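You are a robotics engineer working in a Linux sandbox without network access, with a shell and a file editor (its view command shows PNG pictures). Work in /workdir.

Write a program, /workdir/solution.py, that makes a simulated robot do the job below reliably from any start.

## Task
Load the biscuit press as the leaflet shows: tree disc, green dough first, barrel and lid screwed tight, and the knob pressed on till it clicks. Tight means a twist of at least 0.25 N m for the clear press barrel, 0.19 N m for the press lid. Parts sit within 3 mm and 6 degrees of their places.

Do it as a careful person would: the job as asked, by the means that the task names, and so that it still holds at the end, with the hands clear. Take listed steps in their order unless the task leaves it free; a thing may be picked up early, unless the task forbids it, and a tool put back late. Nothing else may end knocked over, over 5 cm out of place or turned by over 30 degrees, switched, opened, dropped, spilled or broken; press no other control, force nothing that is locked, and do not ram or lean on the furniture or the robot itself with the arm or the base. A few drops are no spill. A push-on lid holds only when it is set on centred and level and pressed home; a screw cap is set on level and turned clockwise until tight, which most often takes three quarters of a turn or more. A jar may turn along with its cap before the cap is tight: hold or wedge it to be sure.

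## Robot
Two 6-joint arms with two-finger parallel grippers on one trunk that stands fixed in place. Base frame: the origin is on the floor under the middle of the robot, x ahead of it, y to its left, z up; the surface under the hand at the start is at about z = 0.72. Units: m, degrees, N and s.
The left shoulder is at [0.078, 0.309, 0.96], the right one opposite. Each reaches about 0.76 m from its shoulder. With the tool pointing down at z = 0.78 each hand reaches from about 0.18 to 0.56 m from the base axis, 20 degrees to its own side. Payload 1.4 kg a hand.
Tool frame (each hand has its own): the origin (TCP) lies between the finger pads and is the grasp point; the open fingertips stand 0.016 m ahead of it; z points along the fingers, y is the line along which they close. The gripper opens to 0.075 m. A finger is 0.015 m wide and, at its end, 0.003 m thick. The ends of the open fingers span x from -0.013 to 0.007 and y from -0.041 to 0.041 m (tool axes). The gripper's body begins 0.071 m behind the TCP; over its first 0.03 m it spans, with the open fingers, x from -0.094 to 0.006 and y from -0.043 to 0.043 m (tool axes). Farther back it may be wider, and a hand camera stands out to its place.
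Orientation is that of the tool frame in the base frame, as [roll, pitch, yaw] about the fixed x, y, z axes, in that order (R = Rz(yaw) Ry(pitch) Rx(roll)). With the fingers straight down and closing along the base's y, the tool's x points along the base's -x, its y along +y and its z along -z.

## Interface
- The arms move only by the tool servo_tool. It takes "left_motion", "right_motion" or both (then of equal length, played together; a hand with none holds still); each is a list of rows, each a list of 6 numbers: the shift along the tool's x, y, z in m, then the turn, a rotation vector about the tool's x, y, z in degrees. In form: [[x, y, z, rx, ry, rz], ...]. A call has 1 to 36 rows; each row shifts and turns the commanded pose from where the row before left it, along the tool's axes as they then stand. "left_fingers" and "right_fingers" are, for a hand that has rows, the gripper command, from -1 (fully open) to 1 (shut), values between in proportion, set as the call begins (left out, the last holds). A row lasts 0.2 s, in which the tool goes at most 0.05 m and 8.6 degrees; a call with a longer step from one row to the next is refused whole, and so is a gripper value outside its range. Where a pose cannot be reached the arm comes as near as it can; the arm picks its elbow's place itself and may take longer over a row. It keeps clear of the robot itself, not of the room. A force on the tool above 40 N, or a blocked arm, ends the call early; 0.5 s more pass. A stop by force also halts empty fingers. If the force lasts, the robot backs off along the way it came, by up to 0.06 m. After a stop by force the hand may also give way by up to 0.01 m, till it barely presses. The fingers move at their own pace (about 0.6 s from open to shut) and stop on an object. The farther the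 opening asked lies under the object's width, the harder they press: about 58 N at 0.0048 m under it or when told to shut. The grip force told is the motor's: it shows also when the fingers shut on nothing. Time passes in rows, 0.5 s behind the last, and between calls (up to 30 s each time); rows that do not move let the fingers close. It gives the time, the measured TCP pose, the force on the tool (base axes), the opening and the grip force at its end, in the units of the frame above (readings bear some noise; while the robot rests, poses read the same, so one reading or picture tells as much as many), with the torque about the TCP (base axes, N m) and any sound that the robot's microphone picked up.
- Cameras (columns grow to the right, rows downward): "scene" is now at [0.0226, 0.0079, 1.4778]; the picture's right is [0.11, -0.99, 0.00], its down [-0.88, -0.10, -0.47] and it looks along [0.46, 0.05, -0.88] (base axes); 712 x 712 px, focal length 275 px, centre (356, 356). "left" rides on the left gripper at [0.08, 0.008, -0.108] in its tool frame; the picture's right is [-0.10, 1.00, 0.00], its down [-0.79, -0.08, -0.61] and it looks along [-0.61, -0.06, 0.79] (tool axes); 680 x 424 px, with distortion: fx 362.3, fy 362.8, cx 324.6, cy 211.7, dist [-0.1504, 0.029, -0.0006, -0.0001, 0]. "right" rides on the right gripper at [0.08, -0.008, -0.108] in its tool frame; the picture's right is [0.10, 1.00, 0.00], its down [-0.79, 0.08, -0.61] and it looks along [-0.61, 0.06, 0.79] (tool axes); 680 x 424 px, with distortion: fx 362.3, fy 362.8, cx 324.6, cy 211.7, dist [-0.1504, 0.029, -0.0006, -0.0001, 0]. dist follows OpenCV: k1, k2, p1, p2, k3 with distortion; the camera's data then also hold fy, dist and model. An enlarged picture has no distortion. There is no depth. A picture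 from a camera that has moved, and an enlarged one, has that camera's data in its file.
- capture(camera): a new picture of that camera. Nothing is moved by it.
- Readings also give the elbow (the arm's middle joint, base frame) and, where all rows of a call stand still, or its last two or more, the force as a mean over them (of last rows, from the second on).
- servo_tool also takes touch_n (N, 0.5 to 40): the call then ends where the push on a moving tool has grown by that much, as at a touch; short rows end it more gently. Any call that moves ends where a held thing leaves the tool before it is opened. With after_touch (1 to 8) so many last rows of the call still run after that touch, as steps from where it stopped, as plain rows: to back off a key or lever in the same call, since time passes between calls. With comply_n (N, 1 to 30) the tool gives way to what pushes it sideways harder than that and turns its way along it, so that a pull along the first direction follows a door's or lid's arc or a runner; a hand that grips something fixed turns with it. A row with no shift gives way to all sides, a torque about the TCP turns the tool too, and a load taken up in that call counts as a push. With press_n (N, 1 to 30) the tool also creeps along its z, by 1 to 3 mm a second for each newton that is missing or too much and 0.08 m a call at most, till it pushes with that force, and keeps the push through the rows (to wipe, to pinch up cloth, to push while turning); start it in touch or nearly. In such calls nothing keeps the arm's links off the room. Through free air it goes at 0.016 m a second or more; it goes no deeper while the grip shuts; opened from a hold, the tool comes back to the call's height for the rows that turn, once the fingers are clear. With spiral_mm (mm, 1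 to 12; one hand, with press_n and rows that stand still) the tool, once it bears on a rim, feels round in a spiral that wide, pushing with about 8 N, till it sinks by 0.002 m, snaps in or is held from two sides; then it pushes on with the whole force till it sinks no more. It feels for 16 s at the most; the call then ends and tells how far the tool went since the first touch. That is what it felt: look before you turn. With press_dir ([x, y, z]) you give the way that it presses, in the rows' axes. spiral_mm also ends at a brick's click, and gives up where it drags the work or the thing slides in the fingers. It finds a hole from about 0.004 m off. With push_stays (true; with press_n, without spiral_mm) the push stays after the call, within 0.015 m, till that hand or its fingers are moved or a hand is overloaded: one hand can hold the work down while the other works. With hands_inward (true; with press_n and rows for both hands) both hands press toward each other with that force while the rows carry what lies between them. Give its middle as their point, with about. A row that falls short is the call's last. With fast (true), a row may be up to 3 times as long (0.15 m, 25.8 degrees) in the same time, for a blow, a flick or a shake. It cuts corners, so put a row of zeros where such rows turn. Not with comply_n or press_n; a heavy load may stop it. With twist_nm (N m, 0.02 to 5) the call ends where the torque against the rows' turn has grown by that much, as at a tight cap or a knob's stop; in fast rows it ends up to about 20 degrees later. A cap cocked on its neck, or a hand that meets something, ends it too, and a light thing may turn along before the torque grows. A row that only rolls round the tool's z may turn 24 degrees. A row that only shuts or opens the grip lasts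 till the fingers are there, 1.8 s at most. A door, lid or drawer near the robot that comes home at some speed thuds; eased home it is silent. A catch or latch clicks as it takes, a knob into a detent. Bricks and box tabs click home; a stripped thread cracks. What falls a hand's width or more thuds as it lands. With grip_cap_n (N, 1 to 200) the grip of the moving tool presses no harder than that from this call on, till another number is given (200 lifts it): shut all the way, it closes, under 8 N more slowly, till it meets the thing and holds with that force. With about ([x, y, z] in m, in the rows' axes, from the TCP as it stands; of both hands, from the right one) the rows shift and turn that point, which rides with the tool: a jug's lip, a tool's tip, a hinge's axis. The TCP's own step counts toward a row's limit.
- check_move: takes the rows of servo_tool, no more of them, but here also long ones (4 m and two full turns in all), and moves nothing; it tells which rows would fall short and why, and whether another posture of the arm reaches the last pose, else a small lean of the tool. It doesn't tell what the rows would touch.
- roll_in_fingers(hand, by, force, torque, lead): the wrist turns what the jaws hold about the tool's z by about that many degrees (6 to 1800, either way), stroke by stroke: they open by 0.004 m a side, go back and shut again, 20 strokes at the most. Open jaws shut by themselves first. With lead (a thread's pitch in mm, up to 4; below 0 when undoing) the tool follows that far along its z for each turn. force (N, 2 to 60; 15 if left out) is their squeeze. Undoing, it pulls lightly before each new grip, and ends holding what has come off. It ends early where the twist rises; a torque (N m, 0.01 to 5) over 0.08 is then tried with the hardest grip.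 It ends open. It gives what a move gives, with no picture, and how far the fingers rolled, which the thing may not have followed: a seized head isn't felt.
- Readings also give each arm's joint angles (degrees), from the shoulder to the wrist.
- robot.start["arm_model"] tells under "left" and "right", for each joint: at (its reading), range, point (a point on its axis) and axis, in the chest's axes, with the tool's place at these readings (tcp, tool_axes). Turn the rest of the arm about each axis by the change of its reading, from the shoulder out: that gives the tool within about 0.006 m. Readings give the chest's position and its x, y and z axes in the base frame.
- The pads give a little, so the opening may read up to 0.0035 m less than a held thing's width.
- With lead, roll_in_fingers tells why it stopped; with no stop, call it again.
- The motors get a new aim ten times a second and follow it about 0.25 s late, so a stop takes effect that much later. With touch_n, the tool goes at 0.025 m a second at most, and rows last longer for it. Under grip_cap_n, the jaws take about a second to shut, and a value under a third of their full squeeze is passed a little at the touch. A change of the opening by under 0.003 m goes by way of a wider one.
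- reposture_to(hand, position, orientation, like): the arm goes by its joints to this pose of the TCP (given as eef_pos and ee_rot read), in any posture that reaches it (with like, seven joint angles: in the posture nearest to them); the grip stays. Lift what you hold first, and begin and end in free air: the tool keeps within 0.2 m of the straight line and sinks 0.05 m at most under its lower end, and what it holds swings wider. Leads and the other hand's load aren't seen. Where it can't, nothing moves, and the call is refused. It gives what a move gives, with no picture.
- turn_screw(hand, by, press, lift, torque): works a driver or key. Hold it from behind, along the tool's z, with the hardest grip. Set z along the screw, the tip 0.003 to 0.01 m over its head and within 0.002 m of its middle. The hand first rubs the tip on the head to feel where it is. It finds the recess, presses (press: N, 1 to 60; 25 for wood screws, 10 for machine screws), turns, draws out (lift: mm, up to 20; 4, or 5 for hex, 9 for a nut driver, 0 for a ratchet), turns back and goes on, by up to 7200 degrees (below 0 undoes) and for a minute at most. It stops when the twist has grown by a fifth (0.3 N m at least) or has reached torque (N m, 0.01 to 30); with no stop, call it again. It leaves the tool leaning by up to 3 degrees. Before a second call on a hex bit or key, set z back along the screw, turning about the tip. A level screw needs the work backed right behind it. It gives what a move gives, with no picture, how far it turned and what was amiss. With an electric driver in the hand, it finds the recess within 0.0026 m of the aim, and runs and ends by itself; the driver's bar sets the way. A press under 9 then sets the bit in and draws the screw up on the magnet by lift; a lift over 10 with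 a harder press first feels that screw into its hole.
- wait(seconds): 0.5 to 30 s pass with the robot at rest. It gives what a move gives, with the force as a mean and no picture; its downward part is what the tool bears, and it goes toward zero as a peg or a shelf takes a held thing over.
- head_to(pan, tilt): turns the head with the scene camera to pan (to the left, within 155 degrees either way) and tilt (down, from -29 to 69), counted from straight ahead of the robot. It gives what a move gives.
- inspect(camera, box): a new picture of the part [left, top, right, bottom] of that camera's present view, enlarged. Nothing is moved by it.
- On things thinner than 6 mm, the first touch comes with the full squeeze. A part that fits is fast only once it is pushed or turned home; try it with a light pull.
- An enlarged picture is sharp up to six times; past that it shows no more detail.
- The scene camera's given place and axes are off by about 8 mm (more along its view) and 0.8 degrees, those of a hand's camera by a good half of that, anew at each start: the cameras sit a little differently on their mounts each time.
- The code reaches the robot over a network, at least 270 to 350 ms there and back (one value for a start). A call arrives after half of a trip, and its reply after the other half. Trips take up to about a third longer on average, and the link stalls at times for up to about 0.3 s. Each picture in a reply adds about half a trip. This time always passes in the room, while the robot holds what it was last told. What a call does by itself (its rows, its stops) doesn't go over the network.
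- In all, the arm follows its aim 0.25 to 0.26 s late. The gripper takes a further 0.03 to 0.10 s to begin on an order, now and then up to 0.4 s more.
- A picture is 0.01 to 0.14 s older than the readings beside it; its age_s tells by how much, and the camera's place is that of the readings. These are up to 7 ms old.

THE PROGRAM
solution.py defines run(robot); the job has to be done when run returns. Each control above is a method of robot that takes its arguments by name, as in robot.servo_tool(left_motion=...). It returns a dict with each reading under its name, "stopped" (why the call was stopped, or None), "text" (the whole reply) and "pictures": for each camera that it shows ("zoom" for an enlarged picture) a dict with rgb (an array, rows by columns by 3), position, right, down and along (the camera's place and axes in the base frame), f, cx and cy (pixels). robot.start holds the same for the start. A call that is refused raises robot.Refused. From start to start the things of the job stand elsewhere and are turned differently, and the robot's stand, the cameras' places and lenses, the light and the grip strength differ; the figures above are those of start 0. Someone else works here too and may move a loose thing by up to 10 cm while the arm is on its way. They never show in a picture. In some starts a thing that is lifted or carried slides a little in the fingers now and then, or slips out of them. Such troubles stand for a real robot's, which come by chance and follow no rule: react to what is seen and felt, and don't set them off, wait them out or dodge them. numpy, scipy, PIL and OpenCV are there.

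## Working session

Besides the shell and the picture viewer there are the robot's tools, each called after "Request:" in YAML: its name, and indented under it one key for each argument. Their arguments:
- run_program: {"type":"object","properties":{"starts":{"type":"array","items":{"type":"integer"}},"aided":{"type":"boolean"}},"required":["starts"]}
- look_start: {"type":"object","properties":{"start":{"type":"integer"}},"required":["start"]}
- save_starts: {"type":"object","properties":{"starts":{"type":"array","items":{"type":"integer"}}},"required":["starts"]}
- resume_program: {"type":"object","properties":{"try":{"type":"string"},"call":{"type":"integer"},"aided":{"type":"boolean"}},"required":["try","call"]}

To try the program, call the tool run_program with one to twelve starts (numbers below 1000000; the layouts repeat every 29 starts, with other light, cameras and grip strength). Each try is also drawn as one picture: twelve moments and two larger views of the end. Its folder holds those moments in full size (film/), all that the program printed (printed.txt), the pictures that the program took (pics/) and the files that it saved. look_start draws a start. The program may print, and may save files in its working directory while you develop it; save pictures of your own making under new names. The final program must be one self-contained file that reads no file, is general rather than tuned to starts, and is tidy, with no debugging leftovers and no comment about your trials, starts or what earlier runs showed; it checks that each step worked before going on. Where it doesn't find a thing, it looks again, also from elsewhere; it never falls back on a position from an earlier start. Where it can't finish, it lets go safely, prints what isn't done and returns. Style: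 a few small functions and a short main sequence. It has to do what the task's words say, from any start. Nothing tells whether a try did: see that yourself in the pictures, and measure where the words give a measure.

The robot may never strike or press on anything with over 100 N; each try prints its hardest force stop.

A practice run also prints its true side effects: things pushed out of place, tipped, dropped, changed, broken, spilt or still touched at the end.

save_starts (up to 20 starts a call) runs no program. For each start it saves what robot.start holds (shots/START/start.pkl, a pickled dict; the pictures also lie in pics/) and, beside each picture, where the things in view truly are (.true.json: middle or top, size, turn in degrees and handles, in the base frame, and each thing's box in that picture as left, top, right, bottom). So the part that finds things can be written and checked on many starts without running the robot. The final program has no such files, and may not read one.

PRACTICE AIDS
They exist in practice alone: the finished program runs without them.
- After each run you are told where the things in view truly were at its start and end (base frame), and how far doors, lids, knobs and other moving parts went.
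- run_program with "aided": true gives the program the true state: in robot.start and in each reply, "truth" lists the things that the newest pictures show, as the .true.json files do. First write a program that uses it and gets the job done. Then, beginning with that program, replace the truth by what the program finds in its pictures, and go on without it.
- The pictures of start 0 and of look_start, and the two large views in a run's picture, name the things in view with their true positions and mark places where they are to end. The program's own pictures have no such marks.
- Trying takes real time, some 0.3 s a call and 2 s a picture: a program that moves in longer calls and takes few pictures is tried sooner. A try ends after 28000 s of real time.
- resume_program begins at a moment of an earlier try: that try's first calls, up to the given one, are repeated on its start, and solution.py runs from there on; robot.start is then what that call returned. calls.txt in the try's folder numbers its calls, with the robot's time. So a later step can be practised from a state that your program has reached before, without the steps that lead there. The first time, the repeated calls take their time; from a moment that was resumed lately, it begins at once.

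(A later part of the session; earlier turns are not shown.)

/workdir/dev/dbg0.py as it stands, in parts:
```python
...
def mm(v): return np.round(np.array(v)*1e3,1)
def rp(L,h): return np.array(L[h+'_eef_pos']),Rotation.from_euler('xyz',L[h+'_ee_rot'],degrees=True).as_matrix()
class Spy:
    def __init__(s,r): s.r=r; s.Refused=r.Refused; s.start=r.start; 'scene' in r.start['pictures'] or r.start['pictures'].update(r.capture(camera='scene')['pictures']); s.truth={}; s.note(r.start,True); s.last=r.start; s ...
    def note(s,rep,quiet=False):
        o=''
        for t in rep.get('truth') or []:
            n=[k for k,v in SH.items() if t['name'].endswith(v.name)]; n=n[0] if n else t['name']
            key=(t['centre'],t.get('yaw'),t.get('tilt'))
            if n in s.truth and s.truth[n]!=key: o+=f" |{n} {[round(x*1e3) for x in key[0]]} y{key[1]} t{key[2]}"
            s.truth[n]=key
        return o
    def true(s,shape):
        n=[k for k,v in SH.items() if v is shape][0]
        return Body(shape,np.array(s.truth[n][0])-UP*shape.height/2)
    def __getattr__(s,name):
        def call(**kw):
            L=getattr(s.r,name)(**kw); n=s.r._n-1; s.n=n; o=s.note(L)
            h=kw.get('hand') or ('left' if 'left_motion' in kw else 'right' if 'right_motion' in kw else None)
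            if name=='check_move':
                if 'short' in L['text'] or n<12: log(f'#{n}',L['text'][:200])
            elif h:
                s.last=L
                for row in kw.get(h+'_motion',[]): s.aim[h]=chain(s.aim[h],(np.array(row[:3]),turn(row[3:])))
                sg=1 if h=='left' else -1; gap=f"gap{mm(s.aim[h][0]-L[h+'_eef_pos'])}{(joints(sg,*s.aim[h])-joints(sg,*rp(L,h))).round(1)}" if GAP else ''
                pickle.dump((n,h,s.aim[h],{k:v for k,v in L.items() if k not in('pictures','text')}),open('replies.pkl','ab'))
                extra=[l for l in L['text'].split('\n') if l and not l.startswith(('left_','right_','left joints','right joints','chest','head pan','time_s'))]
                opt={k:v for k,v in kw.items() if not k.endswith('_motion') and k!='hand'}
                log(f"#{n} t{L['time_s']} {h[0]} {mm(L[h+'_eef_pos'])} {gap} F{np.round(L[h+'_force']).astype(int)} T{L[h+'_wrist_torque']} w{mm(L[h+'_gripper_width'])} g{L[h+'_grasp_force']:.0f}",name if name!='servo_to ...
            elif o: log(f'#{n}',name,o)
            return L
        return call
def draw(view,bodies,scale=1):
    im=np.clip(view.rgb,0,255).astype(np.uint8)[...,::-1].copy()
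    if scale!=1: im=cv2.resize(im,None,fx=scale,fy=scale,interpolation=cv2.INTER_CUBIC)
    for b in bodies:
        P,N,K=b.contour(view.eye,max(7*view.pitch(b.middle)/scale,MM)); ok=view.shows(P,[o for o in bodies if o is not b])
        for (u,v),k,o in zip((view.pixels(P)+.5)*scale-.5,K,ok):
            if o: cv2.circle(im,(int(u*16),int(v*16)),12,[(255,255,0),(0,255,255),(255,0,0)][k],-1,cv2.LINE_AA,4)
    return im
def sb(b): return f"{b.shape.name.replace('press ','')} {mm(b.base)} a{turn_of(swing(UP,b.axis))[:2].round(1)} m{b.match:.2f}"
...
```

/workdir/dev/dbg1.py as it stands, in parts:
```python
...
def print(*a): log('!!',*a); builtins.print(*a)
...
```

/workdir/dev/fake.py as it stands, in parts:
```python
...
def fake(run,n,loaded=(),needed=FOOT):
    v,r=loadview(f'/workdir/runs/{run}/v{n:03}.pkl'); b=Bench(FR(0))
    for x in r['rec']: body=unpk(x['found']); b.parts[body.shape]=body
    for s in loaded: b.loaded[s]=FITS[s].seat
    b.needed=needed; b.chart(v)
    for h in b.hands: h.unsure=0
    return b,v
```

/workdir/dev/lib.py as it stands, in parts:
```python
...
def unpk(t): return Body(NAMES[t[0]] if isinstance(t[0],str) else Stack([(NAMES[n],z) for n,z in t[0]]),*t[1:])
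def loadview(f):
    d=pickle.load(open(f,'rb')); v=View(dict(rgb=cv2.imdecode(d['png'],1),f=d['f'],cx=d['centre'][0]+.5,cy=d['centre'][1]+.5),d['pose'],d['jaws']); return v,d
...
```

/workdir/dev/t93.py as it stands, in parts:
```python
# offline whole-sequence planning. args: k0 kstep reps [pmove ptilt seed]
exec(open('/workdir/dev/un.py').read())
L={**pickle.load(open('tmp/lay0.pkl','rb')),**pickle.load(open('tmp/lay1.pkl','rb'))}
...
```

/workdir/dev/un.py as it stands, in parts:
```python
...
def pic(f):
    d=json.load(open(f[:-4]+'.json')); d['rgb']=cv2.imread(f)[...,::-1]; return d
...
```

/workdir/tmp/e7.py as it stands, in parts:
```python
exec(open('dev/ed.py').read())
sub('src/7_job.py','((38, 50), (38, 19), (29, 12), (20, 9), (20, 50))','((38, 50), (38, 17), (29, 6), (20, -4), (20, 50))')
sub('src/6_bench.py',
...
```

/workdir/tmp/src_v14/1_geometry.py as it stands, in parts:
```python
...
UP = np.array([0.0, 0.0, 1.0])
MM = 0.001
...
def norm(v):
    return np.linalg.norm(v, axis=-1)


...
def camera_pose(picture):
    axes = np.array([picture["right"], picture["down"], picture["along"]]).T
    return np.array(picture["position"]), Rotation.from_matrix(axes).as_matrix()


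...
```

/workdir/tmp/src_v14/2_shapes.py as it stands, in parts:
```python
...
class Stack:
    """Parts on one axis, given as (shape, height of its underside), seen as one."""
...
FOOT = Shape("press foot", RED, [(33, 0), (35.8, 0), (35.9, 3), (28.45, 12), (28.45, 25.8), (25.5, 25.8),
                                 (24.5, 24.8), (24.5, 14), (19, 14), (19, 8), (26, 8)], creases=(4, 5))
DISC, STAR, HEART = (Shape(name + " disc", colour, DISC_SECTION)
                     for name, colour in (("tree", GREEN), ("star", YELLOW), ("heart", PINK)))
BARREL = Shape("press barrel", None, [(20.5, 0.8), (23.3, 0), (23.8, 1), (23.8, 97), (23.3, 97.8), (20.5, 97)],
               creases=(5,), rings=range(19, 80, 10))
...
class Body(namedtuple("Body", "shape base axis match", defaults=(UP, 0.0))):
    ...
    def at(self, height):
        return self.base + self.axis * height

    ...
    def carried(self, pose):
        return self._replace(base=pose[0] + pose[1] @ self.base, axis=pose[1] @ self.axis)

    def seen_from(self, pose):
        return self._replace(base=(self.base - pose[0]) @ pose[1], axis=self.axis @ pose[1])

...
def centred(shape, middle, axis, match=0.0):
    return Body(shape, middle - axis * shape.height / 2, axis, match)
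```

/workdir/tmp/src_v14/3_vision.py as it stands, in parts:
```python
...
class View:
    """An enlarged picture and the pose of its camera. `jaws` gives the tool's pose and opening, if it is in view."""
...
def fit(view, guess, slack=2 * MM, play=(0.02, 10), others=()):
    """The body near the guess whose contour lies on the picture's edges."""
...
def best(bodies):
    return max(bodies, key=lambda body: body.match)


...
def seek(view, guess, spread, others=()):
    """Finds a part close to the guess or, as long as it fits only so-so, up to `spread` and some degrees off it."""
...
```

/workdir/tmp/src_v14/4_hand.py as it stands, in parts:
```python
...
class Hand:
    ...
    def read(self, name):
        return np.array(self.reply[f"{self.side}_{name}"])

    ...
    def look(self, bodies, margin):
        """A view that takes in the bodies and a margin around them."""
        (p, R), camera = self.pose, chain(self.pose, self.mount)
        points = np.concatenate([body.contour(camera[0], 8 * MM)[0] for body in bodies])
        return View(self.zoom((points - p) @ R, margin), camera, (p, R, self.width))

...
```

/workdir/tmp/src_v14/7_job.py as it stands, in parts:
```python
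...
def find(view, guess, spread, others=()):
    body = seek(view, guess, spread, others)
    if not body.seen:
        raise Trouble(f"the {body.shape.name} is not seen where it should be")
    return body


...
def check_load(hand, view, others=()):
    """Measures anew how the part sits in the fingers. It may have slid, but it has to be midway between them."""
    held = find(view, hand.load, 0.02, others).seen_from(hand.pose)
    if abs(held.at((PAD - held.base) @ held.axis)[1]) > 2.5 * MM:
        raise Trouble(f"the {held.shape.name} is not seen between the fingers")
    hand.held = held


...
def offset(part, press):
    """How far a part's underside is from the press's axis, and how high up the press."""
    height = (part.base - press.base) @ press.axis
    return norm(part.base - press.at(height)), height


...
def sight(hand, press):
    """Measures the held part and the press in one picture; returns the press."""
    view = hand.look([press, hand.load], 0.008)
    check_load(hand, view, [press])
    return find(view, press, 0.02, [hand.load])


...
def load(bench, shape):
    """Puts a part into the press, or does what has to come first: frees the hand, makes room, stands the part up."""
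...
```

View /workdir/tmp/m.png

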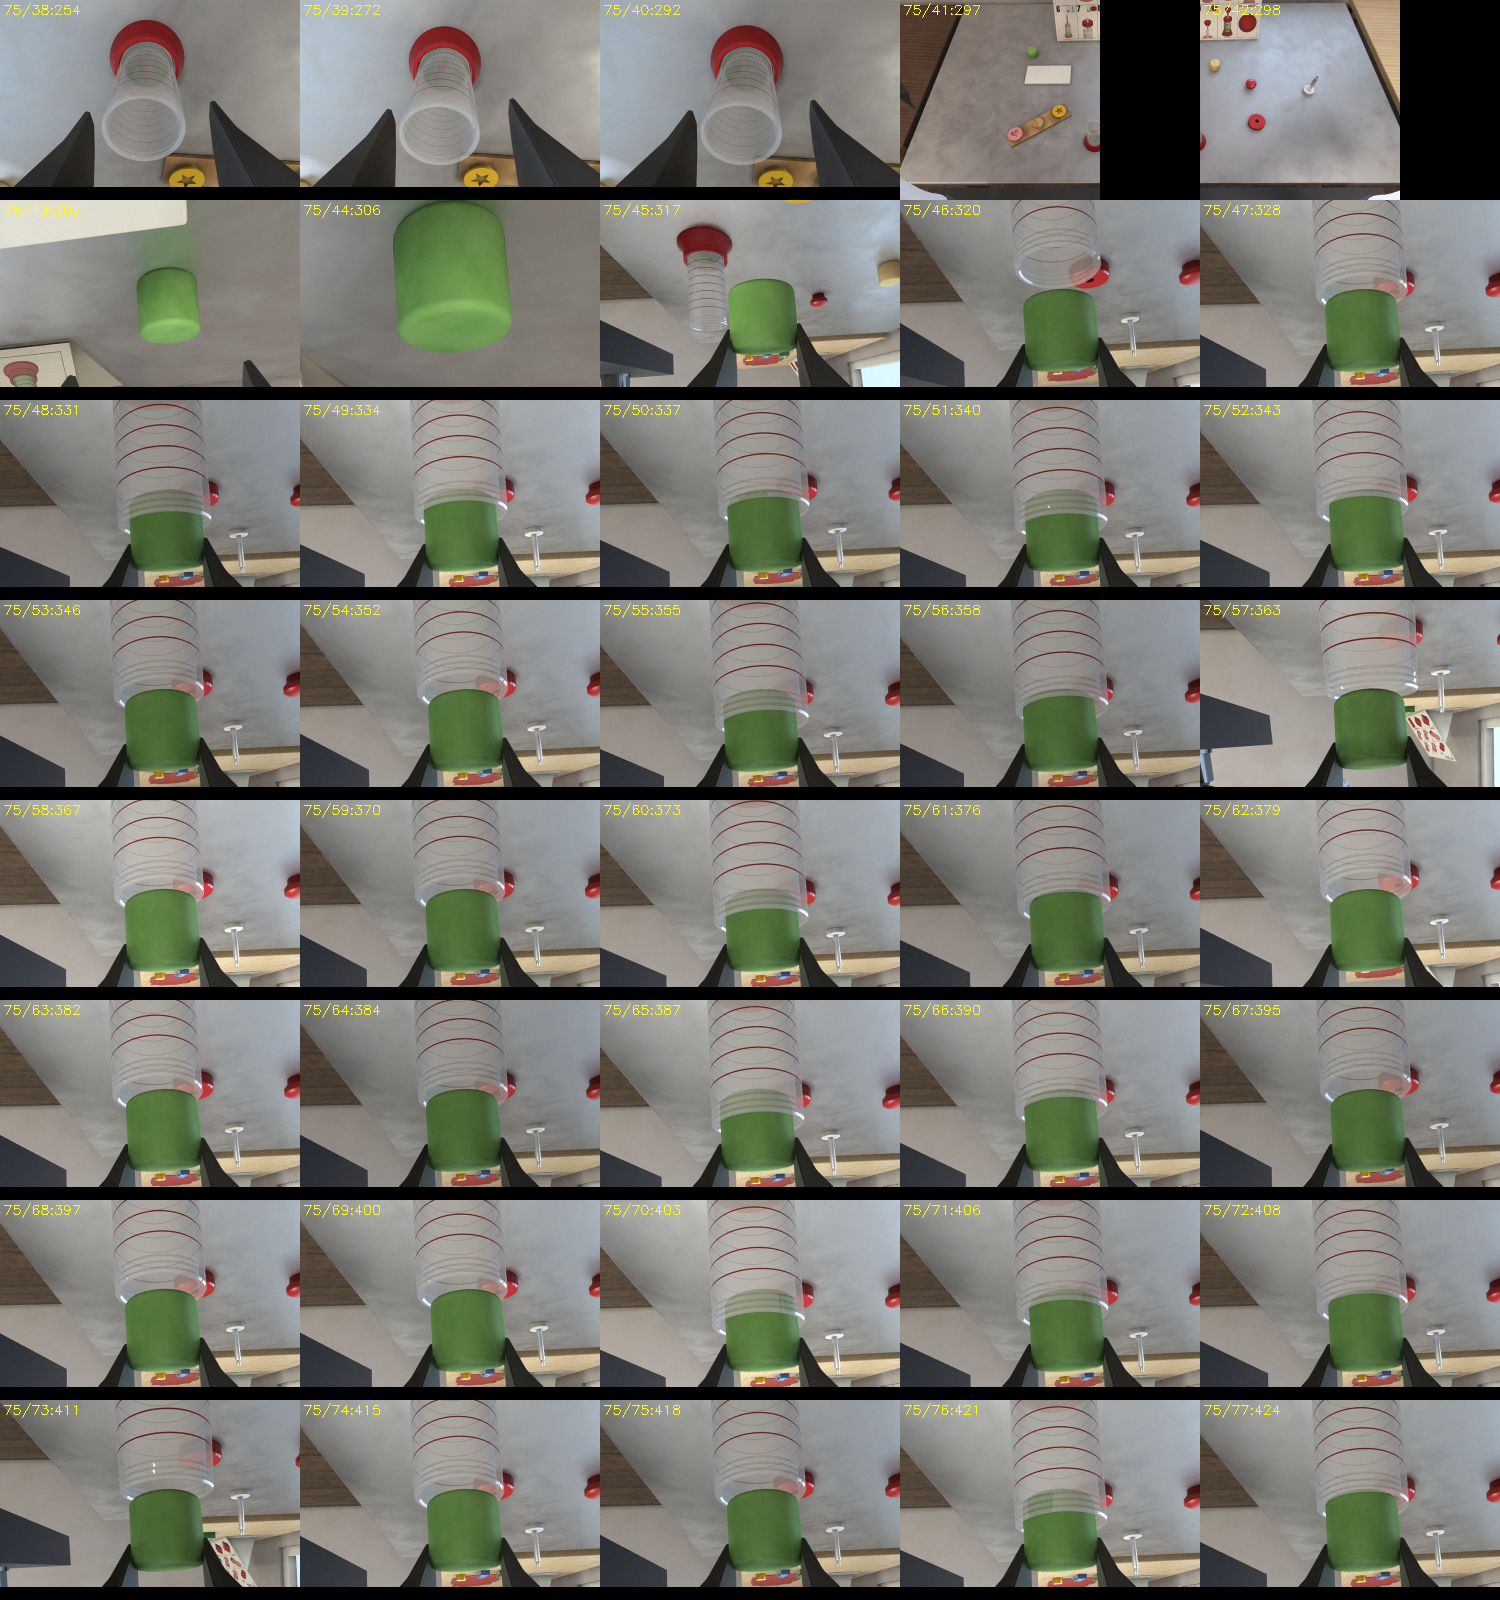

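```bash
cd /workdir; cat dev/un.py; cat src/3_vision.py
```

```text
# helpers for unaided runs: rebuild panoramas from pics/
exec(open('/workdir/dev/fake.py').read())
def pic(f):
    d=json.load(open(f[:-4]+'.json')); d['rgb']=cv2.imread(f)[...,::-1]; return d
def panos(run):
    F=sorted(glob.glob(f'runs/{run}/pics/*_zoom.png'),key=lambda f:int(f.split('/')[-1].split('_')[0])); F=[f for f in F if json.load(open(f[:-4]+'.json'))['position'][2]>1.4]
    return list(zip(F[::2],F[1::2]))
def pano(pair):
    left,right=map(pic,pair)
    exposure = np.median((left["rgb"][:, -4:].mean(1) + 1) / (right["rgb"][:, :4].mean(1) + 1), 0)
    return View({**left, "rgb": np.hstack([left["rgb"], right["rgb"] * exposure])}, camera_pose(left))
def bench_at(run,k,loaded,needed):
    v=pano(panos(run)[k]); b=Bench(FR(0)); b.views=lambda:[v]; b.park=lambda h:None
    for s in loaded: b.loaded[s]=FITS[s].seat
    b.survey(needed)
    for h in b.hands: h.unsure=0
    return b,v
# ---------------------------------------------------------------- seeing

# The planes that bound a finger, as normal and distance (mm) in the tool frame, y counted from its pad.
FINGER_FACES = np.array([(1, 0, 0, 7.7), (0, 0, 1, 16.7), (-1, 0, 0.79, 19.5), (0, -1, 0, 0.5), (0, 1, 0.2, 6.6)])


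def balanced(rgb):
    """The picture without the colour cast that its greyest pixels show."""
    some = rgb[::7, ::7].reshape(-1, 3) + 1.0
    some = some[(some.min(1) > 0.7 * some.max(1)) & (some.min(1) > 60) & (some.max(1) < 250)]
    cast = np.median(some / some.mean(1, keepdims=True), 0) if len(some) > 200 else 1
    return np.float32(rgb / cast)


class View:
    """An enlarged picture and the pose of its camera. `jaws` gives the tool's pose and opening, if it is in view."""

    def __init__(self, picture, pose, jaws=None):
        self.rgb = balanced(picture["rgb"])
        self.f, self.centre = picture["f"], np.array([picture["cx"], picture["cy"]]) - 0.5
        self.eye, self.R = pose
        self.size = np.array(self.rgb.shape[1::-1])
        self.jaws, self.maps = jaws, {}

    def pixels(self, points):
        v = (points - self.eye) @ self.R
        return v[..., :2] / np.maximum(v[..., 2:], MM) * self.f + self.centre

    def pitch(self, point):
        """The length that one pixel covers at a point."""
        return max((point - self.eye) @ self.R[:, 2], 0.05) / self.f

    def toward(self, point, height):
        """The point at that height which is seen in the same direction."""
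        return self.eye + (point - self.eye) * (height - self.eye[2]) / (point[2] - self.eye[2])

    def behind_fingers(self, points):
        (p, R, width), hidden = self.jaws, False
        limits = FINGER_FACES[:, 3] * MM + FINGER_FACES[:, 1] * width / 2
        for faces in (FINGER_FACES[:, :3] @ R.T, FINGER_FACES[:, :3] * [1, -1, 1] @ R.T):
            rate = (points - self.eye) @ faces.T
            t = (limits - faces @ (self.eye - p)) / (rate + 1e-12)
            hidden |= np.where(rate < 0, t, 0).max(1) < np.minimum(np.where(rate >= 0, t, 1).min(1), 1)
        return hidden

    def shows(self, points, others=()):
        """Which points are in the picture, hidden neither by the fingers nor by the other bodies."""
        uv = self.pixels(points)
        seen = ((uv > 4) & (uv < self.size - 5)).all(-1)
        if self.jaws:
            seen &= ~self.behind_fingers(points)
        for other in others:
            seen &= ~other.hides(self.eye, points)
        return seen

    def coloured(self, colour):
        """Per pixel, how much it has that colour, from 0 to 1."""
        if colour not in self.maps:
            hue, spread, least, most = colour
            h, s, v = cv2.split(cv2.cvtColor(cv2.GaussianBlur(self.rgb, (0, 0), 0.8), cv2.COLOR_RGB2HSV))
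            off = abs((h - hue + 180) % 360 - 180)
            self.maps[colour] = np.clip(0.5 + 7 * (s - least), 0, 1) * ((off < spread) & (s <= most) & (v > 25))
        return self.maps[colour]

    def grain(self, colour, blur):
        """Per pixel, the direction of edges as (cos, sin) of the doubled angle, fading where there are none."""
        if (colour, blur) not in self.maps:
            image = cv2.GaussianBlur(self.coloured(colour) if colour else np.log(self.rgb + 30), (0, 0), 0.7)
            gx, gy = np.atleast_3d(cv2.Sobel(image, -1, 1, 0), cv2.Sobel(image, -1, 0, 1))
            xx, yy, xy = (np.einsum("ijk,ijk->ij", a, b) / a.shape[2] for a, b in ((gx, gx), (gy, gy), (gx, gy)))
            tensor = cv2.GaussianBlur(np.dstack([xx - yy, 2 * xy, xx + yy]), (0, 0), 0.7)
            floor = 2.0 if colour else 3 * np.median(tensor[..., 2]) + 1e-3
            self.maps[colour, blur] = cv2.GaussianBlur(tensor[..., :2] / (tensor[..., 2:] + floor), (0, 0), blur)
        return self.maps[colour, blur]

    def busy(self, colour):
        """Per pixel, whether that colour or, with none, a good many edges are close by."""
        if colour:
            return cv2.dilate(self.coloured(colour), np.ones((41, 41)))
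        return np.float32(cv2.blur(norm(self.grain(None, 1.0)), (41, 41)) > 0.15)

    def bare(self):
        """Per pixel, whether it is on the bare table top: the largest patch that is light, grey and even."""
        rgb = cv2.GaussianBlur(self.rgb, (0, 0), 1.2) + 10
        even = norm(cv2.morphologyEx(np.log(rgb), cv2.MORPH_GRADIENT, np.ones((4, 4)))) < 0.2
        grey = np.uint8(even & (rgb.min(2) > 0.72 * rgb.max(2)) & (rgb.mean(2) > 0.58 * np.median(rgb)))
        patches = cv2.connectedComponents(cv2.erode(grey, np.ones((9, 9))))[1]
        return np.float32(patches == 1 + np.bincount(patches.ravel(), minlength=2)[1:].argmax())


def sample(image, uv):
    return cv2.remap(image, uv.astype(np.float32), None, cv2.INTER_LINEAR)


def agreement(view, contour, shifts, colour, blur):
    """How well a contour runs along the picture's edges after each of the shifts, from -1 to 1."""
    points, normals, kinds = contour
    n = unit(view.pixels(points + normals * 1e-4) - view.pixels(points))
    doubled, scores = np.c_[n[:, 0] ** 2 - n[:, 1] ** 2, 2 * n[:, 0] * n[:, 1]], []
    for some in np.array_split(shifts, len(shifts) // 2000 + 1):
        uv = view.pixels(points + some[:, None])
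        score = np.einsum("ijk,jk->i", sample(view.grain(colour, blur), uv), doubled) / len(points)
        scores.append(score * sample(view.coloured(colour), uv - n * (2 + 2 * blur)).mean(1) if colour else score)
    return np.concatenate(scores)


def search(view, guess, shifts, step, others=()):
    """The guess, moved by the best of the shifts."""
    points, normals, kinds = guess.contour(view.eye, 4 * MM if guess.shape is BARREL else 2 * MM)
    keep = view.shows(points, others) & ((kinds == OUTLINE) | (guess.shape.colour is None))
    if keep.sum() < 15:
        return guess._replace(match=0.0)
    blur = max(0.5, round(step / view.pitch(guess.middle)) / 2)
    scores = agreement(view, (points[keep], normals[keep], kinds[keep]), shifts, guess.shape.colour, blur)
    return guess._replace(base=guess.base + shifts[scores.argmax()], match=scores.max())


def edge_offsets(view, uv, n, rings, reach):
    """Along each normal: how many pixels off the clearest edge (or dark line) lies, and how clear it is."""
    steps = np.arange(-np.ceil(reach) - 3, np.ceil(reach) + 3.1, 0.5)
    across = uv[:, None] + steps[:, None] * n[:, None]
    strip = np.mean([sample(view.rgb, across + k * n[:, None, ::-1] * [1, -1]) for k in (-1.5, -0.5, 0.5, 1.5)], 0)
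    grey = strip[..., 1] + strip[..., 2]
    line = np.minimum(grey[:, :-10], grey[:, 10:]) / 2 + (grey[:, :-10] + grey[:, 10:]) / 4 - grey[:, 5:-5]
    clear = np.where(rings[:, None], line, norm(strip[:, 7:-3] - strip[:, 3:-7]))
    before, peak, after, steps = clear[:, :-2], clear[:, 1:-1], clear[:, 2:], steps[6:-6]
    peaks = np.maximum(peak, 0) * ((peak >= before) & (peak >= after))
    best = np.arange(len(uv)), np.argmax(np.sqrt(peaks) * np.exp(-0.5 * (steps / reach) ** 2), 1)
    fine = (before - after)[best] / np.minimum((before + after - 2 * peak)[best], -1e-6)
    return steps[best[1]] + 0.25 * np.clip(fine, -1, 1), peaks[best]


def snap(view, contour, pivot, reach, play, tilted):
    """The small shift and turn about pivot that lay a contour on the picture's edges, and the share that fits.

    play gives how far the result may stray (m, degrees); tilted is the turn already used up."""
    points, normals, kinds = contour
    uv = view.pixels(points)
    n = (view.pixels(points + normals * 1e-4) - uv) / 1e-4
    offsets, clear = edge_offsets(view, uv, unit(n), kinds == RING, reach)
    J = np.c_[normals, np.radians(np.cross(points - pivot, normals))] * norm(n)[:, None]
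    prior, x = np.repeat(2 / np.array(play), 3) ** 2, np.zeros(6)
    for scale in np.geomspace(reach, max(reach / 5, 0.4), 8):
        w = clear ** 2 / (clear ** 2 + 50) / (1 + ((offsets - J @ x) / scale) ** 2) ** 2
        x = np.linalg.solve((J.T * w) @ J + np.diag(prior), (J.T * w) @ offsets - prior * np.r_[0, 0, 0, tilted])
    return x[:3], x[3:], np.mean((abs(offsets - J @ x) < np.maximum(0.7, 0.2 * MM * norm(n))) & (clear > 4))


def fit(view, guess, slack=2 * MM, play=(0.02, 10), others=()):
    """The body near the guess whose contour lies on the picture's edges."""
    body, pitch = guess, view.pitch(guess.middle)
    for reach in np.geomspace(max(slack / pitch, 3), 2, 6):
        contour = body.contour(view.eye, max(3 * pitch, MM))
        keep = view.shows(contour[0], others)
        if keep.sum() < 15:
            return guess._replace(match=0.0)
        tilted = turn_of(swing(guess.axis, body.axis))
        shift, twist, match = snap(view, [c[keep] for c in contour], body.middle, reach, play, tilted)
        body = centred(body.shape, body.middle + shift, turn(twist) @ body.axis, match)
    return body


def refine(view, guess, slack, play, others=()):
    """Like fit, but not misled by printed rings, which also fit one ring higher or lower."""
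    found = [fit(view, guess, slack, play, others)]
    if len(guess.shape.rings):
        found += [fit(view, found[0]._replace(base=found[0].at(k * 10 * MM)), MM, play, others) for k in (-1, 1)]
    return best(found)


def best(bodies):
    return max(bodies, key=lambda body: body.match)


def locate(view, guess, spread, depth, others=()):
    """Finds a part up to `spread` beside the guess and up to `depth` before or behind it."""
    step = max(spread / 20, 0.6 * MM)
    shifts = grid([spread, spread, depth], [step, step, 4 * MM]) @ swing(UP, guess.middle - view.eye).T
    return refine(view, search(view, guess, shifts, step, others), 1.5 * MM + step, (0.02, 10), others)


def seek(view, guess, spread, others=()):
    """Finds a part close to the guess or, as long as it fits only so-so, up to `spread` and some degrees off it."""
    found = locate(view, guess, 0.008, 0.004, others)
    for tilt in sorted(grid([7, 7, 0], [7, 7, 1]) @ swing(UP, guess.axis).T, key=norm):
        for middle, share, far in ((guess.middle, 1, spread), (found.middle, 0.5, 0.004)):
            if found.match < (0.6 if len(guess.shape.rings) else 0.78):
                tilted = centred(guess.shape, middle, turn(share * tilt) @ guess.axis)
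                found = best([found, locate(view, tilted, far, max(far / 2.5, 0.004), others)])
    return found


def swivel(view, guess, span):
    """The guess, turned about the vertical within so many degrees and shifted a little, where it fits best."""
    axes = turn(np.linspace(-0.6, 0.6, 9)[:, None] * span * UP) @ guess.axis
    shifts = grid([0.009, 0.009, 0], [MM, MM, 1])
    return best(search(view, centred(guess.shape, guess.middle, axis), shifts, MM) for axis in axes)


def scan(view, models, cells):
    """Shifts the models all over the cells, each 8 cm square; returns the bodies that fit best."""
    shape, shifts = models[0].shape, grid([0.04, 0.04, 0], [2 * MM, 2 * MM, 1])
    busy, rough = view.busy(shape.colour), []
    for guess in [model._replace(base=model.base + cell) for model in models for cell in cells]:
        some = shifts[sample(busy, view.pixels(guess.middle + shifts)[None])[0] > 0.5]
        rough += [search(view, guess, some, 1.5 * MM)] if len(some) else []
    rough = sorted(rough, key=lambda body: -body.match)[:4 if shape.colour else 12]
    if len(models) > 1:
        rough = [swivel(view, body, 360 / len(models)) for body in rough]
    play = 0.015, 25 if shape in ROLLS or len(models) > 1 else 3
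    found = [refine(view, body, 2 * MM, play) for body in rough if body.match > min(0.2, 250 * view.pitch(body.base))]
    for body in sorted(found, key=lambda body: -body.match)[:2 if len(shape.rings) else 0]:
        along = unit(view.toward(body.middle, body.base[2]) - body.base if len(models) < 2 else np.cross(body.axis, UP))
        found += [refine(view, body._replace(base=body.base + along * k * MM), 2 * MM, play)
                  for k in (-18, -12, -6, 6, 12, 18)]
    return found
```

```bash
cd /workdir; cat dev/fake.py | head -20; cat > dev/t101.py <<'E'
exec(open('/workdir/dev/un.py').read())
exec(open('/workdir/dev/dbg0.py').read().split('class Spy')[0])
src=open('/workdir/dev/dbg0.py').read(); exec(src[src.index('def draw'):src.index('def pk')])
run='runs/068_start275/pics/'
def V(n):
    p=pic(f'{run}{n}_zoom.png'); return View(p,camera_pose(p))
v=V(317)
# first guesses from pixels
def ray(v,u,w,d): 
    x=np.r_[(np.array([u,w])-v.centre)/v.f,1]; return v.eye+v.R@x*d
s=680/300
stack=Stack([(FOOT,0),(DISC,0.0135),(BARREL,0.0163)])
foot=best([seek(v,centred(FOOT,ray(v,104*s,42*s,d),UP),0.02) for d in (0.22,0.25,0.28,0.31)]); print(sb(foot))
press=seek(v,foot._replace(shape=stack),0.02); print(sb(press))
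roll=best([seek(v,centred(GREEN_ROLL,ray(v,163*s,117*s,d),UP),0.01) for d in (0.14,0.15,0.16)]); print(sb(roll))
held=roll.seen_from((v.eye,v.R)); T=[]
for n in (320,328,331,334,337,340,343,346,352,355):
    v=V(n); roll=seek(v,held.carried((v.eye,v.R)),0.02,[press]); held=roll.seen_from((v.eye,v.R))
    press=seek(v,press,0.02,[roll]); print(n,'held',mm(held.base),round(roll.match,2),'|',sb(press),'off',mm(offset(roll,press)),[round(fit(v,press._replace(base=press.at(k*.01)),MM,(0.02,10),[roll]).match,2) for k in(-1,0,1)])
    T.append(draw(v,[roll,press]))
cv2.imwrite('tmp/m.png',np.vstack([np.hstack(T[:2]),np.hstack([T[2],T[5]])]))
E
python3 dev/t101.py
```

```text
exec(open('/workdir/dev/t4.py').read().split("if __name__")[0])
Hand.meets_robot=lambda s,p:False
def fake(run,n,loaded=(),needed=FOOT):
    v,r=loadview(f'/workdir/runs/{run}/v{n:03}.pkl'); b=Bench(FR(0))
    for x in r['rec']: body=unpk(x['found']); b.parts[body.shape]=body
    for s in loaded: b.loaded[s]=FITS[s].seat
    b.needed=needed; b.chart(v)
    for h in b.hands: h.unsure=0
    return b,v
foot [337.4  31.1 734.6] a[-2.3  1.2] m0.82
press [337.4  31.1 734.7] a[-2.1  1.1] m0.80
green dough roll [389.9 215.1 868.9] a[-2.3  0.5] m0.90
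320 held [ -3.1 -35.6 137.8] 0.9 | press [327.5  31.5 725.4] a[-1.8  2.2] m0.87 off [  5.3 135.3] [np.float64(0.63), np.float64(0.87), np.float64(0.63)]
328 held [ -3.1 -35.6 137.8] 0.9 | press [328.4  32.7 725.4] a[-1.8  2.2] m0.86 off [  0.9 117.6] [np.float64(0.76), np.float64(0.86), np.float64(0.66)]
331 held [ -3.1 -35.5 138.1] 0.92 | press [329.9  34.2 725.2] a[-1.7  2.1] m0.81 off [  2.  101.2] [np.float64(0.81), np.float64(0.8), np.float64(0.67)]
334 held [ -3.  -35.5 138. ] 0.9 | press [329.4  33.2 715.5] a[-1.8  2.1] m0.84 off [  1.1 116.3] [np.float64(0.79), np.float64(0.84), np.float64(0.84)]
337 held [ -3.1 -35.6 137.6] 0.9 | press [330.   33.9 725.4] a[-1.8  2.2] m0.84 off [  1.2 109. ] [np.float64(0.82), np.float64(0.84), np.float64(0.67)]
340 held [ -3.  -35.5 138.1] 0.89 | press [329.3  33.5 715.1] a[-1.7  2.2] m0.80 off [  0.2 111. ] [np.float64(0.78), np.float64(0.8), np.float64(0.8)]
343 held [ -3.1 -35.6 137.6] 0.91 | press [329.8  33.7 725.8] a[-1.8  2.1] m0.85 off [  1.2 109. ] [np.float64(0.82), np.float64(0.85), np.float64(0.67)]
346 held [ -3.1 -35.6 137.9] 0.91 | press [328.3  32.3 725.5] a[-1.8  2.1] m0.86 off [  1.6 117.5] [np.float64(0.75), np.float64(0.86), np.float64(0.67)]
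352 held [ -3.1 -35.6 137.8] 0.91 | press [327.9  31.9 725.7] a[-1.8  2.1] m0.87 off [  0.5 119.1] [np.float64(0.77), np.float64(0.87), np.float64(0.69)]
355 held [ -3.1 -35.5 138.1] 0.89 | press [327.8  32.5 715. ] a[-1.7  2.2] m0.82 off [  1.8 111.8] [np.float64(0.81), np.float64(0.82), np.float64(0.81)]
```

View /workdir/tmp/m.png

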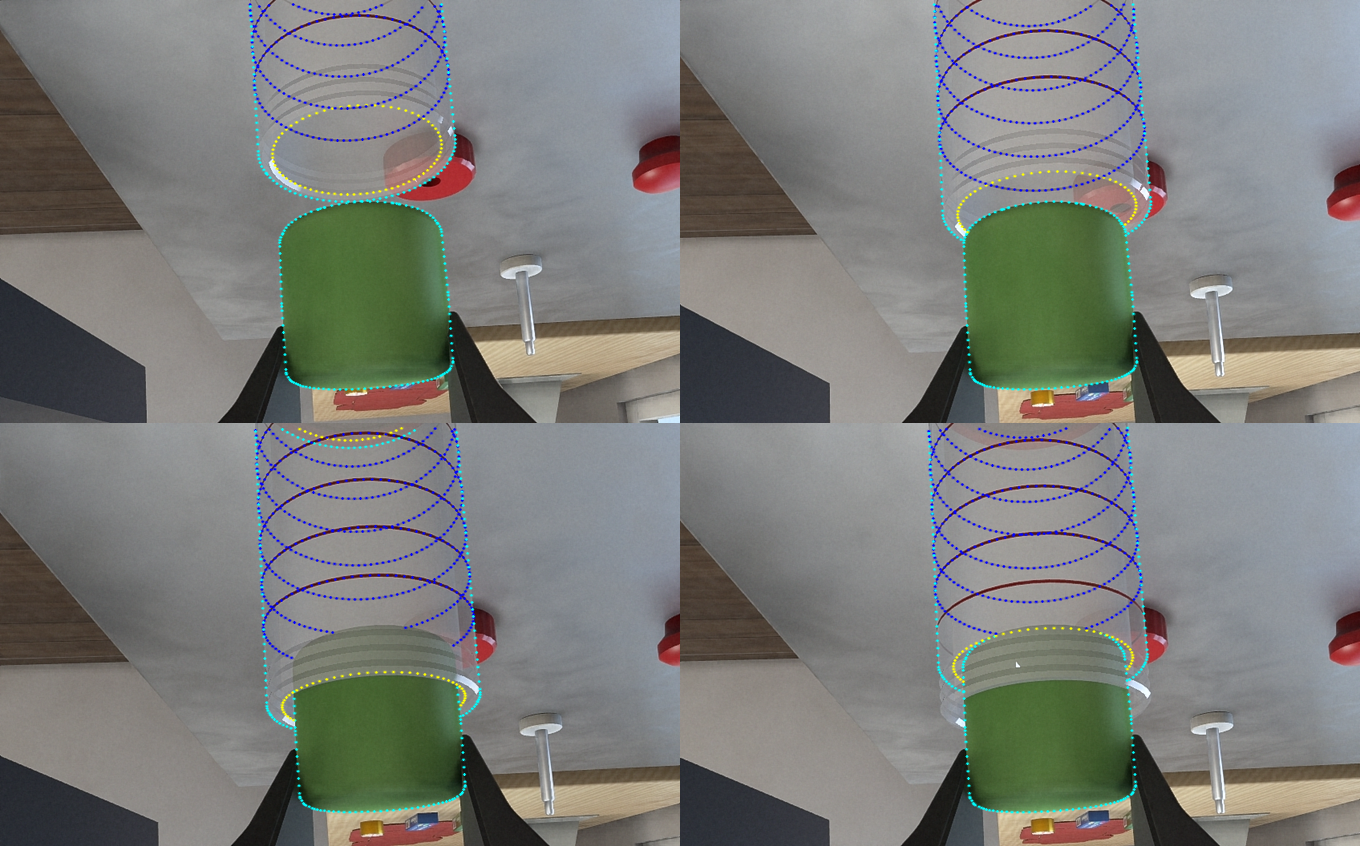

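```bash
cd /workdir; python3 - <<'E'
def rep(f,old,new):
    s=open(f).read(); assert s.count(old)==1,(f,old); open(f,'w').write(s.replace(old,new))
rep('src/7_job.py','''    """Measures the held part and the press in one picture; returns the press."""
    view = hand.look([press, hand.load], 0.008)
    check_load(hand, view, [press])
    return find(view, press, 0.02, [hand.load])
''','''    """Measures the held part and the press in one picture; returns the press. In doubt, it has not moved by a ring."""
    view = hand.look([press, hand.load], 0.008)
    check_load(hand, view, [press])
    seen = find(view, press, 0.02, [hand.load])
    steady = fit(view, seen._replace(base=seen.at(round(offset(press, seen)[1], 2))), MM, others=[hand.load])
    return steady if steady.match > seen.match - 0.04 else seen
''')
rep('dev/t101.py',"press=seek(v,press,0.02,[roll]); print","seen=seek(v,press,0.02,[roll]); steady=fit(v, seen._replace(base=seen.at(round(offset(press, seen)[1], 2))), MM, others=[roll]); press=steady if steady.match > seen.match - 0.04 else seen; print")
rep('dev/t101.py',"346,352,355)","346,352,355,358,363,367,370,373,376,379,382,384,387,390,395,397,400,403,406,408,411,415,418,421)")
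E
awk 'length>120' src/*.py; python3 dev/t101.py | sed 's/np.float64//g' | cut -c1-4,35-
cat > dev/t102.py <<'E'
# replays every recorded press sighting: how much does the steady refit change it?
exec(open('/workdir/dev/fake.py').read())
import sys,random
F=sorted(glob.glob('/workdir/runs/06[345]_start*/v*.pkl')); random.seed(1); random.shuffle(F); D=[]
import time; t0=time.time()
for f in F:
    if time.time()-t0>100: break
    r=pickle.load(open(f,'rb'))
    if len(r.get('rec',[]))!=2 or 'guess' not in r['rec'][1] or not isinstance(r['rec'][1]['found'][0],list) or not r['rec'][0]['others']: continue
    v,r=loadview(f); x=r['rec'][1]; press,seen,o=unpk(x['guess']),unpk(x['found']),[unpk(k) for k in x['others']]
    j=round(offset(press, seen)[1], 2); st=fit(v, seen._replace(base=seen.at(j)), MM, others=o)
    h=seen.shape.height; d=norm(st.at(h)-seen.at(h))*1e3; keep=st.match>seen.match-.04
    D.append(d*keep)
    if j or (keep and d>.5): print(f[14:],o[0].shape.name,j,round(seen.match,2),round(st.match,2),round(d,1),'STEADY' if keep else '')
print(len(D),np.percentile(D,[50,90,99]))
E
python3 dev/t102.py > tmp/o.txt; grep -c . tmp/o.txt; grep STEADY tmp/o.txt; tail -15 tmp/o.txt
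```

```text
foot.2] m0.82
pres1.1] m0.80
gree9] a[-2.3  0.5] m0.90
320  press [327.5  31.5 725.4] a[-1.8  2.2] m0.87 off [  5.3 135.3] [(0.63), (0.87), (0.63)]
328  press [328.4  32.7 725.4] a[-1.8  2.2] m0.86 off [  0.9 117.6] [(0.76), (0.86), (0.66)]
331 | press [329.9  34.2 725.2] a[-1.7  2.1] m0.80 off [  2.  101.2] [(0.81), (0.8), (0.67)]
334  press [329.8  33.4 725.5] a[-1.8  2.1] m0.84 off [  1.1 106.4] [(0.84), (0.84), (0.68)]
337 | press [330.   33.9 725.4] a[-1.8  2.2] m0.84 off [  0.9 109. ] [(0.82), (0.84), (0.67)]
340 | press [329.6  33.8 725.1] a[-1.7  2.2] m0.80 off [  0.2 101. ] [(0.8), (0.8), (0.66)]
343 | press [329.8  33.7 725.8] a[-1.8  2.1] m0.85 off [  1.2 109.1] [(0.82), (0.85), (0.67)]
346 | press [328.3  32.3 725.5] a[-1.8  2.1] m0.86 off [  1.6 117.5] [(0.75), (0.86), (0.67)]
352 | press [327.9  31.9 725.7] a[-1.8  2.1] m0.87 off [  0.4 119.1] [(0.77), (0.87), (0.69)]
355 | press [328.2  32.8 724.9] a[-1.7  2.2] m0.81 off [  1.8 101.9] [(0.82), (0.81), (0.66)]
358 | press [328.3  32.3 725.7] a[-1.8  2.2] m0.84 off [  1.7 108.4] [(0.8), (0.84), (0.67)]
363 | press [329.2  35.1 723.8] a[-1.6  2.1] m0.79 off [  3.2 118.1] [(0.63), (0.79), (0.66)]
367 | press [328.6  32.4 725.7] a[-1.8  2.1] m0.85 off [  2.4 117.8] [(0.76), (0.85), (0.67)]
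370 | press [328.1  31.9 725.7] a[-1.8  2.1] m0.85 off [  1.9 117.9] [(0.76), (0.85), (0.67)]
373  press [328.3  32.8 724.8] a[-1.7  2.2] m0.81 off [  2.5 102.2] [(0.81), (0.81), (0.67)]
376  press [328.4  32.5 725.6] a[-1.8  2.1] m0.82 off [  2.4 109.8] [(0.79), (0.82), (0.65)]
379 | press [329.3  33.7 725.5] a[-1.8  2.2] m0.86 off [  1.  119.7] [(0.72), (0.86), (0.68)]
382 | press [328.5  32.9 725.4] a[-1.7  2.2] m0.87 off [  2.4 118.5] [(0.77), (0.87), (0.71)]
384 | press [328.   32.  725.9] a[-1.8  2.1] m0.85 off [  2.1 116.6] [(0.76), (0.85), (0.66)]
387  press [328.7  32.6 725.3] a[-1.7  2.2] m0.81 off [  0.8 101.5] [(0.84), (0.81), (0.68)]
390 | press [328.4  32.4 725.8] a[-1.8  2.1] m0.83 off [  0.7 108.4] [(0.82), (0.83), (0.66)]
395  press [328.   32.4 725.5] a[-1.7  2.2] m0.85 off [  1.2 120.1] [(0.72), (0.85), (0.7)]
397 | press [329.6  33.6 725.4] a[-1.7  2.1] m0.86 off [  0.7 118.7] [(0.76), (0.86), (0.69)]
400 | press [329.6  33.9 725.4] a[-1.8  2.1] m0.87 off [  1.6 118.4] [(0.77), (0.87), (0.68)]
403 | press [328.7  33.1 725.1] a[-1.8  2.2] m0.83 off [  1.5 101.5] [(0.83), (0.83), (0.69)]
406 | press [329.3  33.1 725.7] a[-1.8  2.2] m0.82 off [  1.2 107.2] [(0.82), (0.82), (0.67)]
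408  press [328.1  32.3 725.6] a[-1.8  2.1] m0.84 off [  1.5 110.6] [(0.8), (0.84), (0.66)]
411 | press [329.6  34.8 724.9] a[-1.7  2.1] m0.85 off [  3.8 118.2] [(0.7), (0.85), (0.68)]
415 | press [328.6  32.5 725.7] a[-1.8  2.1] m0.86 off [  2.3 118.1] [(0.77), (0.86), (0.69)]
418  press [328.   32.2 725.6] a[-1.8  2.2] m0.86 off [  0.6 118.5] [(0.76), (0.86), (0.68)]
421 | press [328.5  32.9 725.2] a[-1.7  2.2] m0.81 off [  1.1 101.7] [(0.82), (0.81), (0.68)]
1
979 [0.0055 0.0294 0.1585]
```

```bash
cd /workdir; cat src/[1-9]*.py > solution.py; awk 'length>120' solution.py; python3 -c "import solution; print('ok')"; cp solution.py tmp/solution_v15.py; cp -r src tmp/src_v15; head -30 solution.py
```

```text
ok
"""Loads the biscuit press: tree disc, barrel, green dough, cream dough, plunger, lid, knob.

All parts are solids of revolution. They are found by fitting their outlines to enlarged pictures: first
from the head, then from the hand, which sees the part it holds and the place it goes to in one picture.
Lengths are in m and angles in degrees; a pose is a pair (position, rotation matrix) in the base frame.
"""
import re
from collections import namedtuple
from contextlib import suppress

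import cv2
import numpy as np
from scipy.spatial.transform import Rotation

TABLE = 0.72
UP = np.array([0.0, 0.0, 1.0])
MM = 0.001


class Trouble(Exception):
    """A step did not work."""


# ---------------------------------------------------------------- geometry

def norm(v):
    return np.linalg.norm(v, axis=-1)


def unit(v):
```

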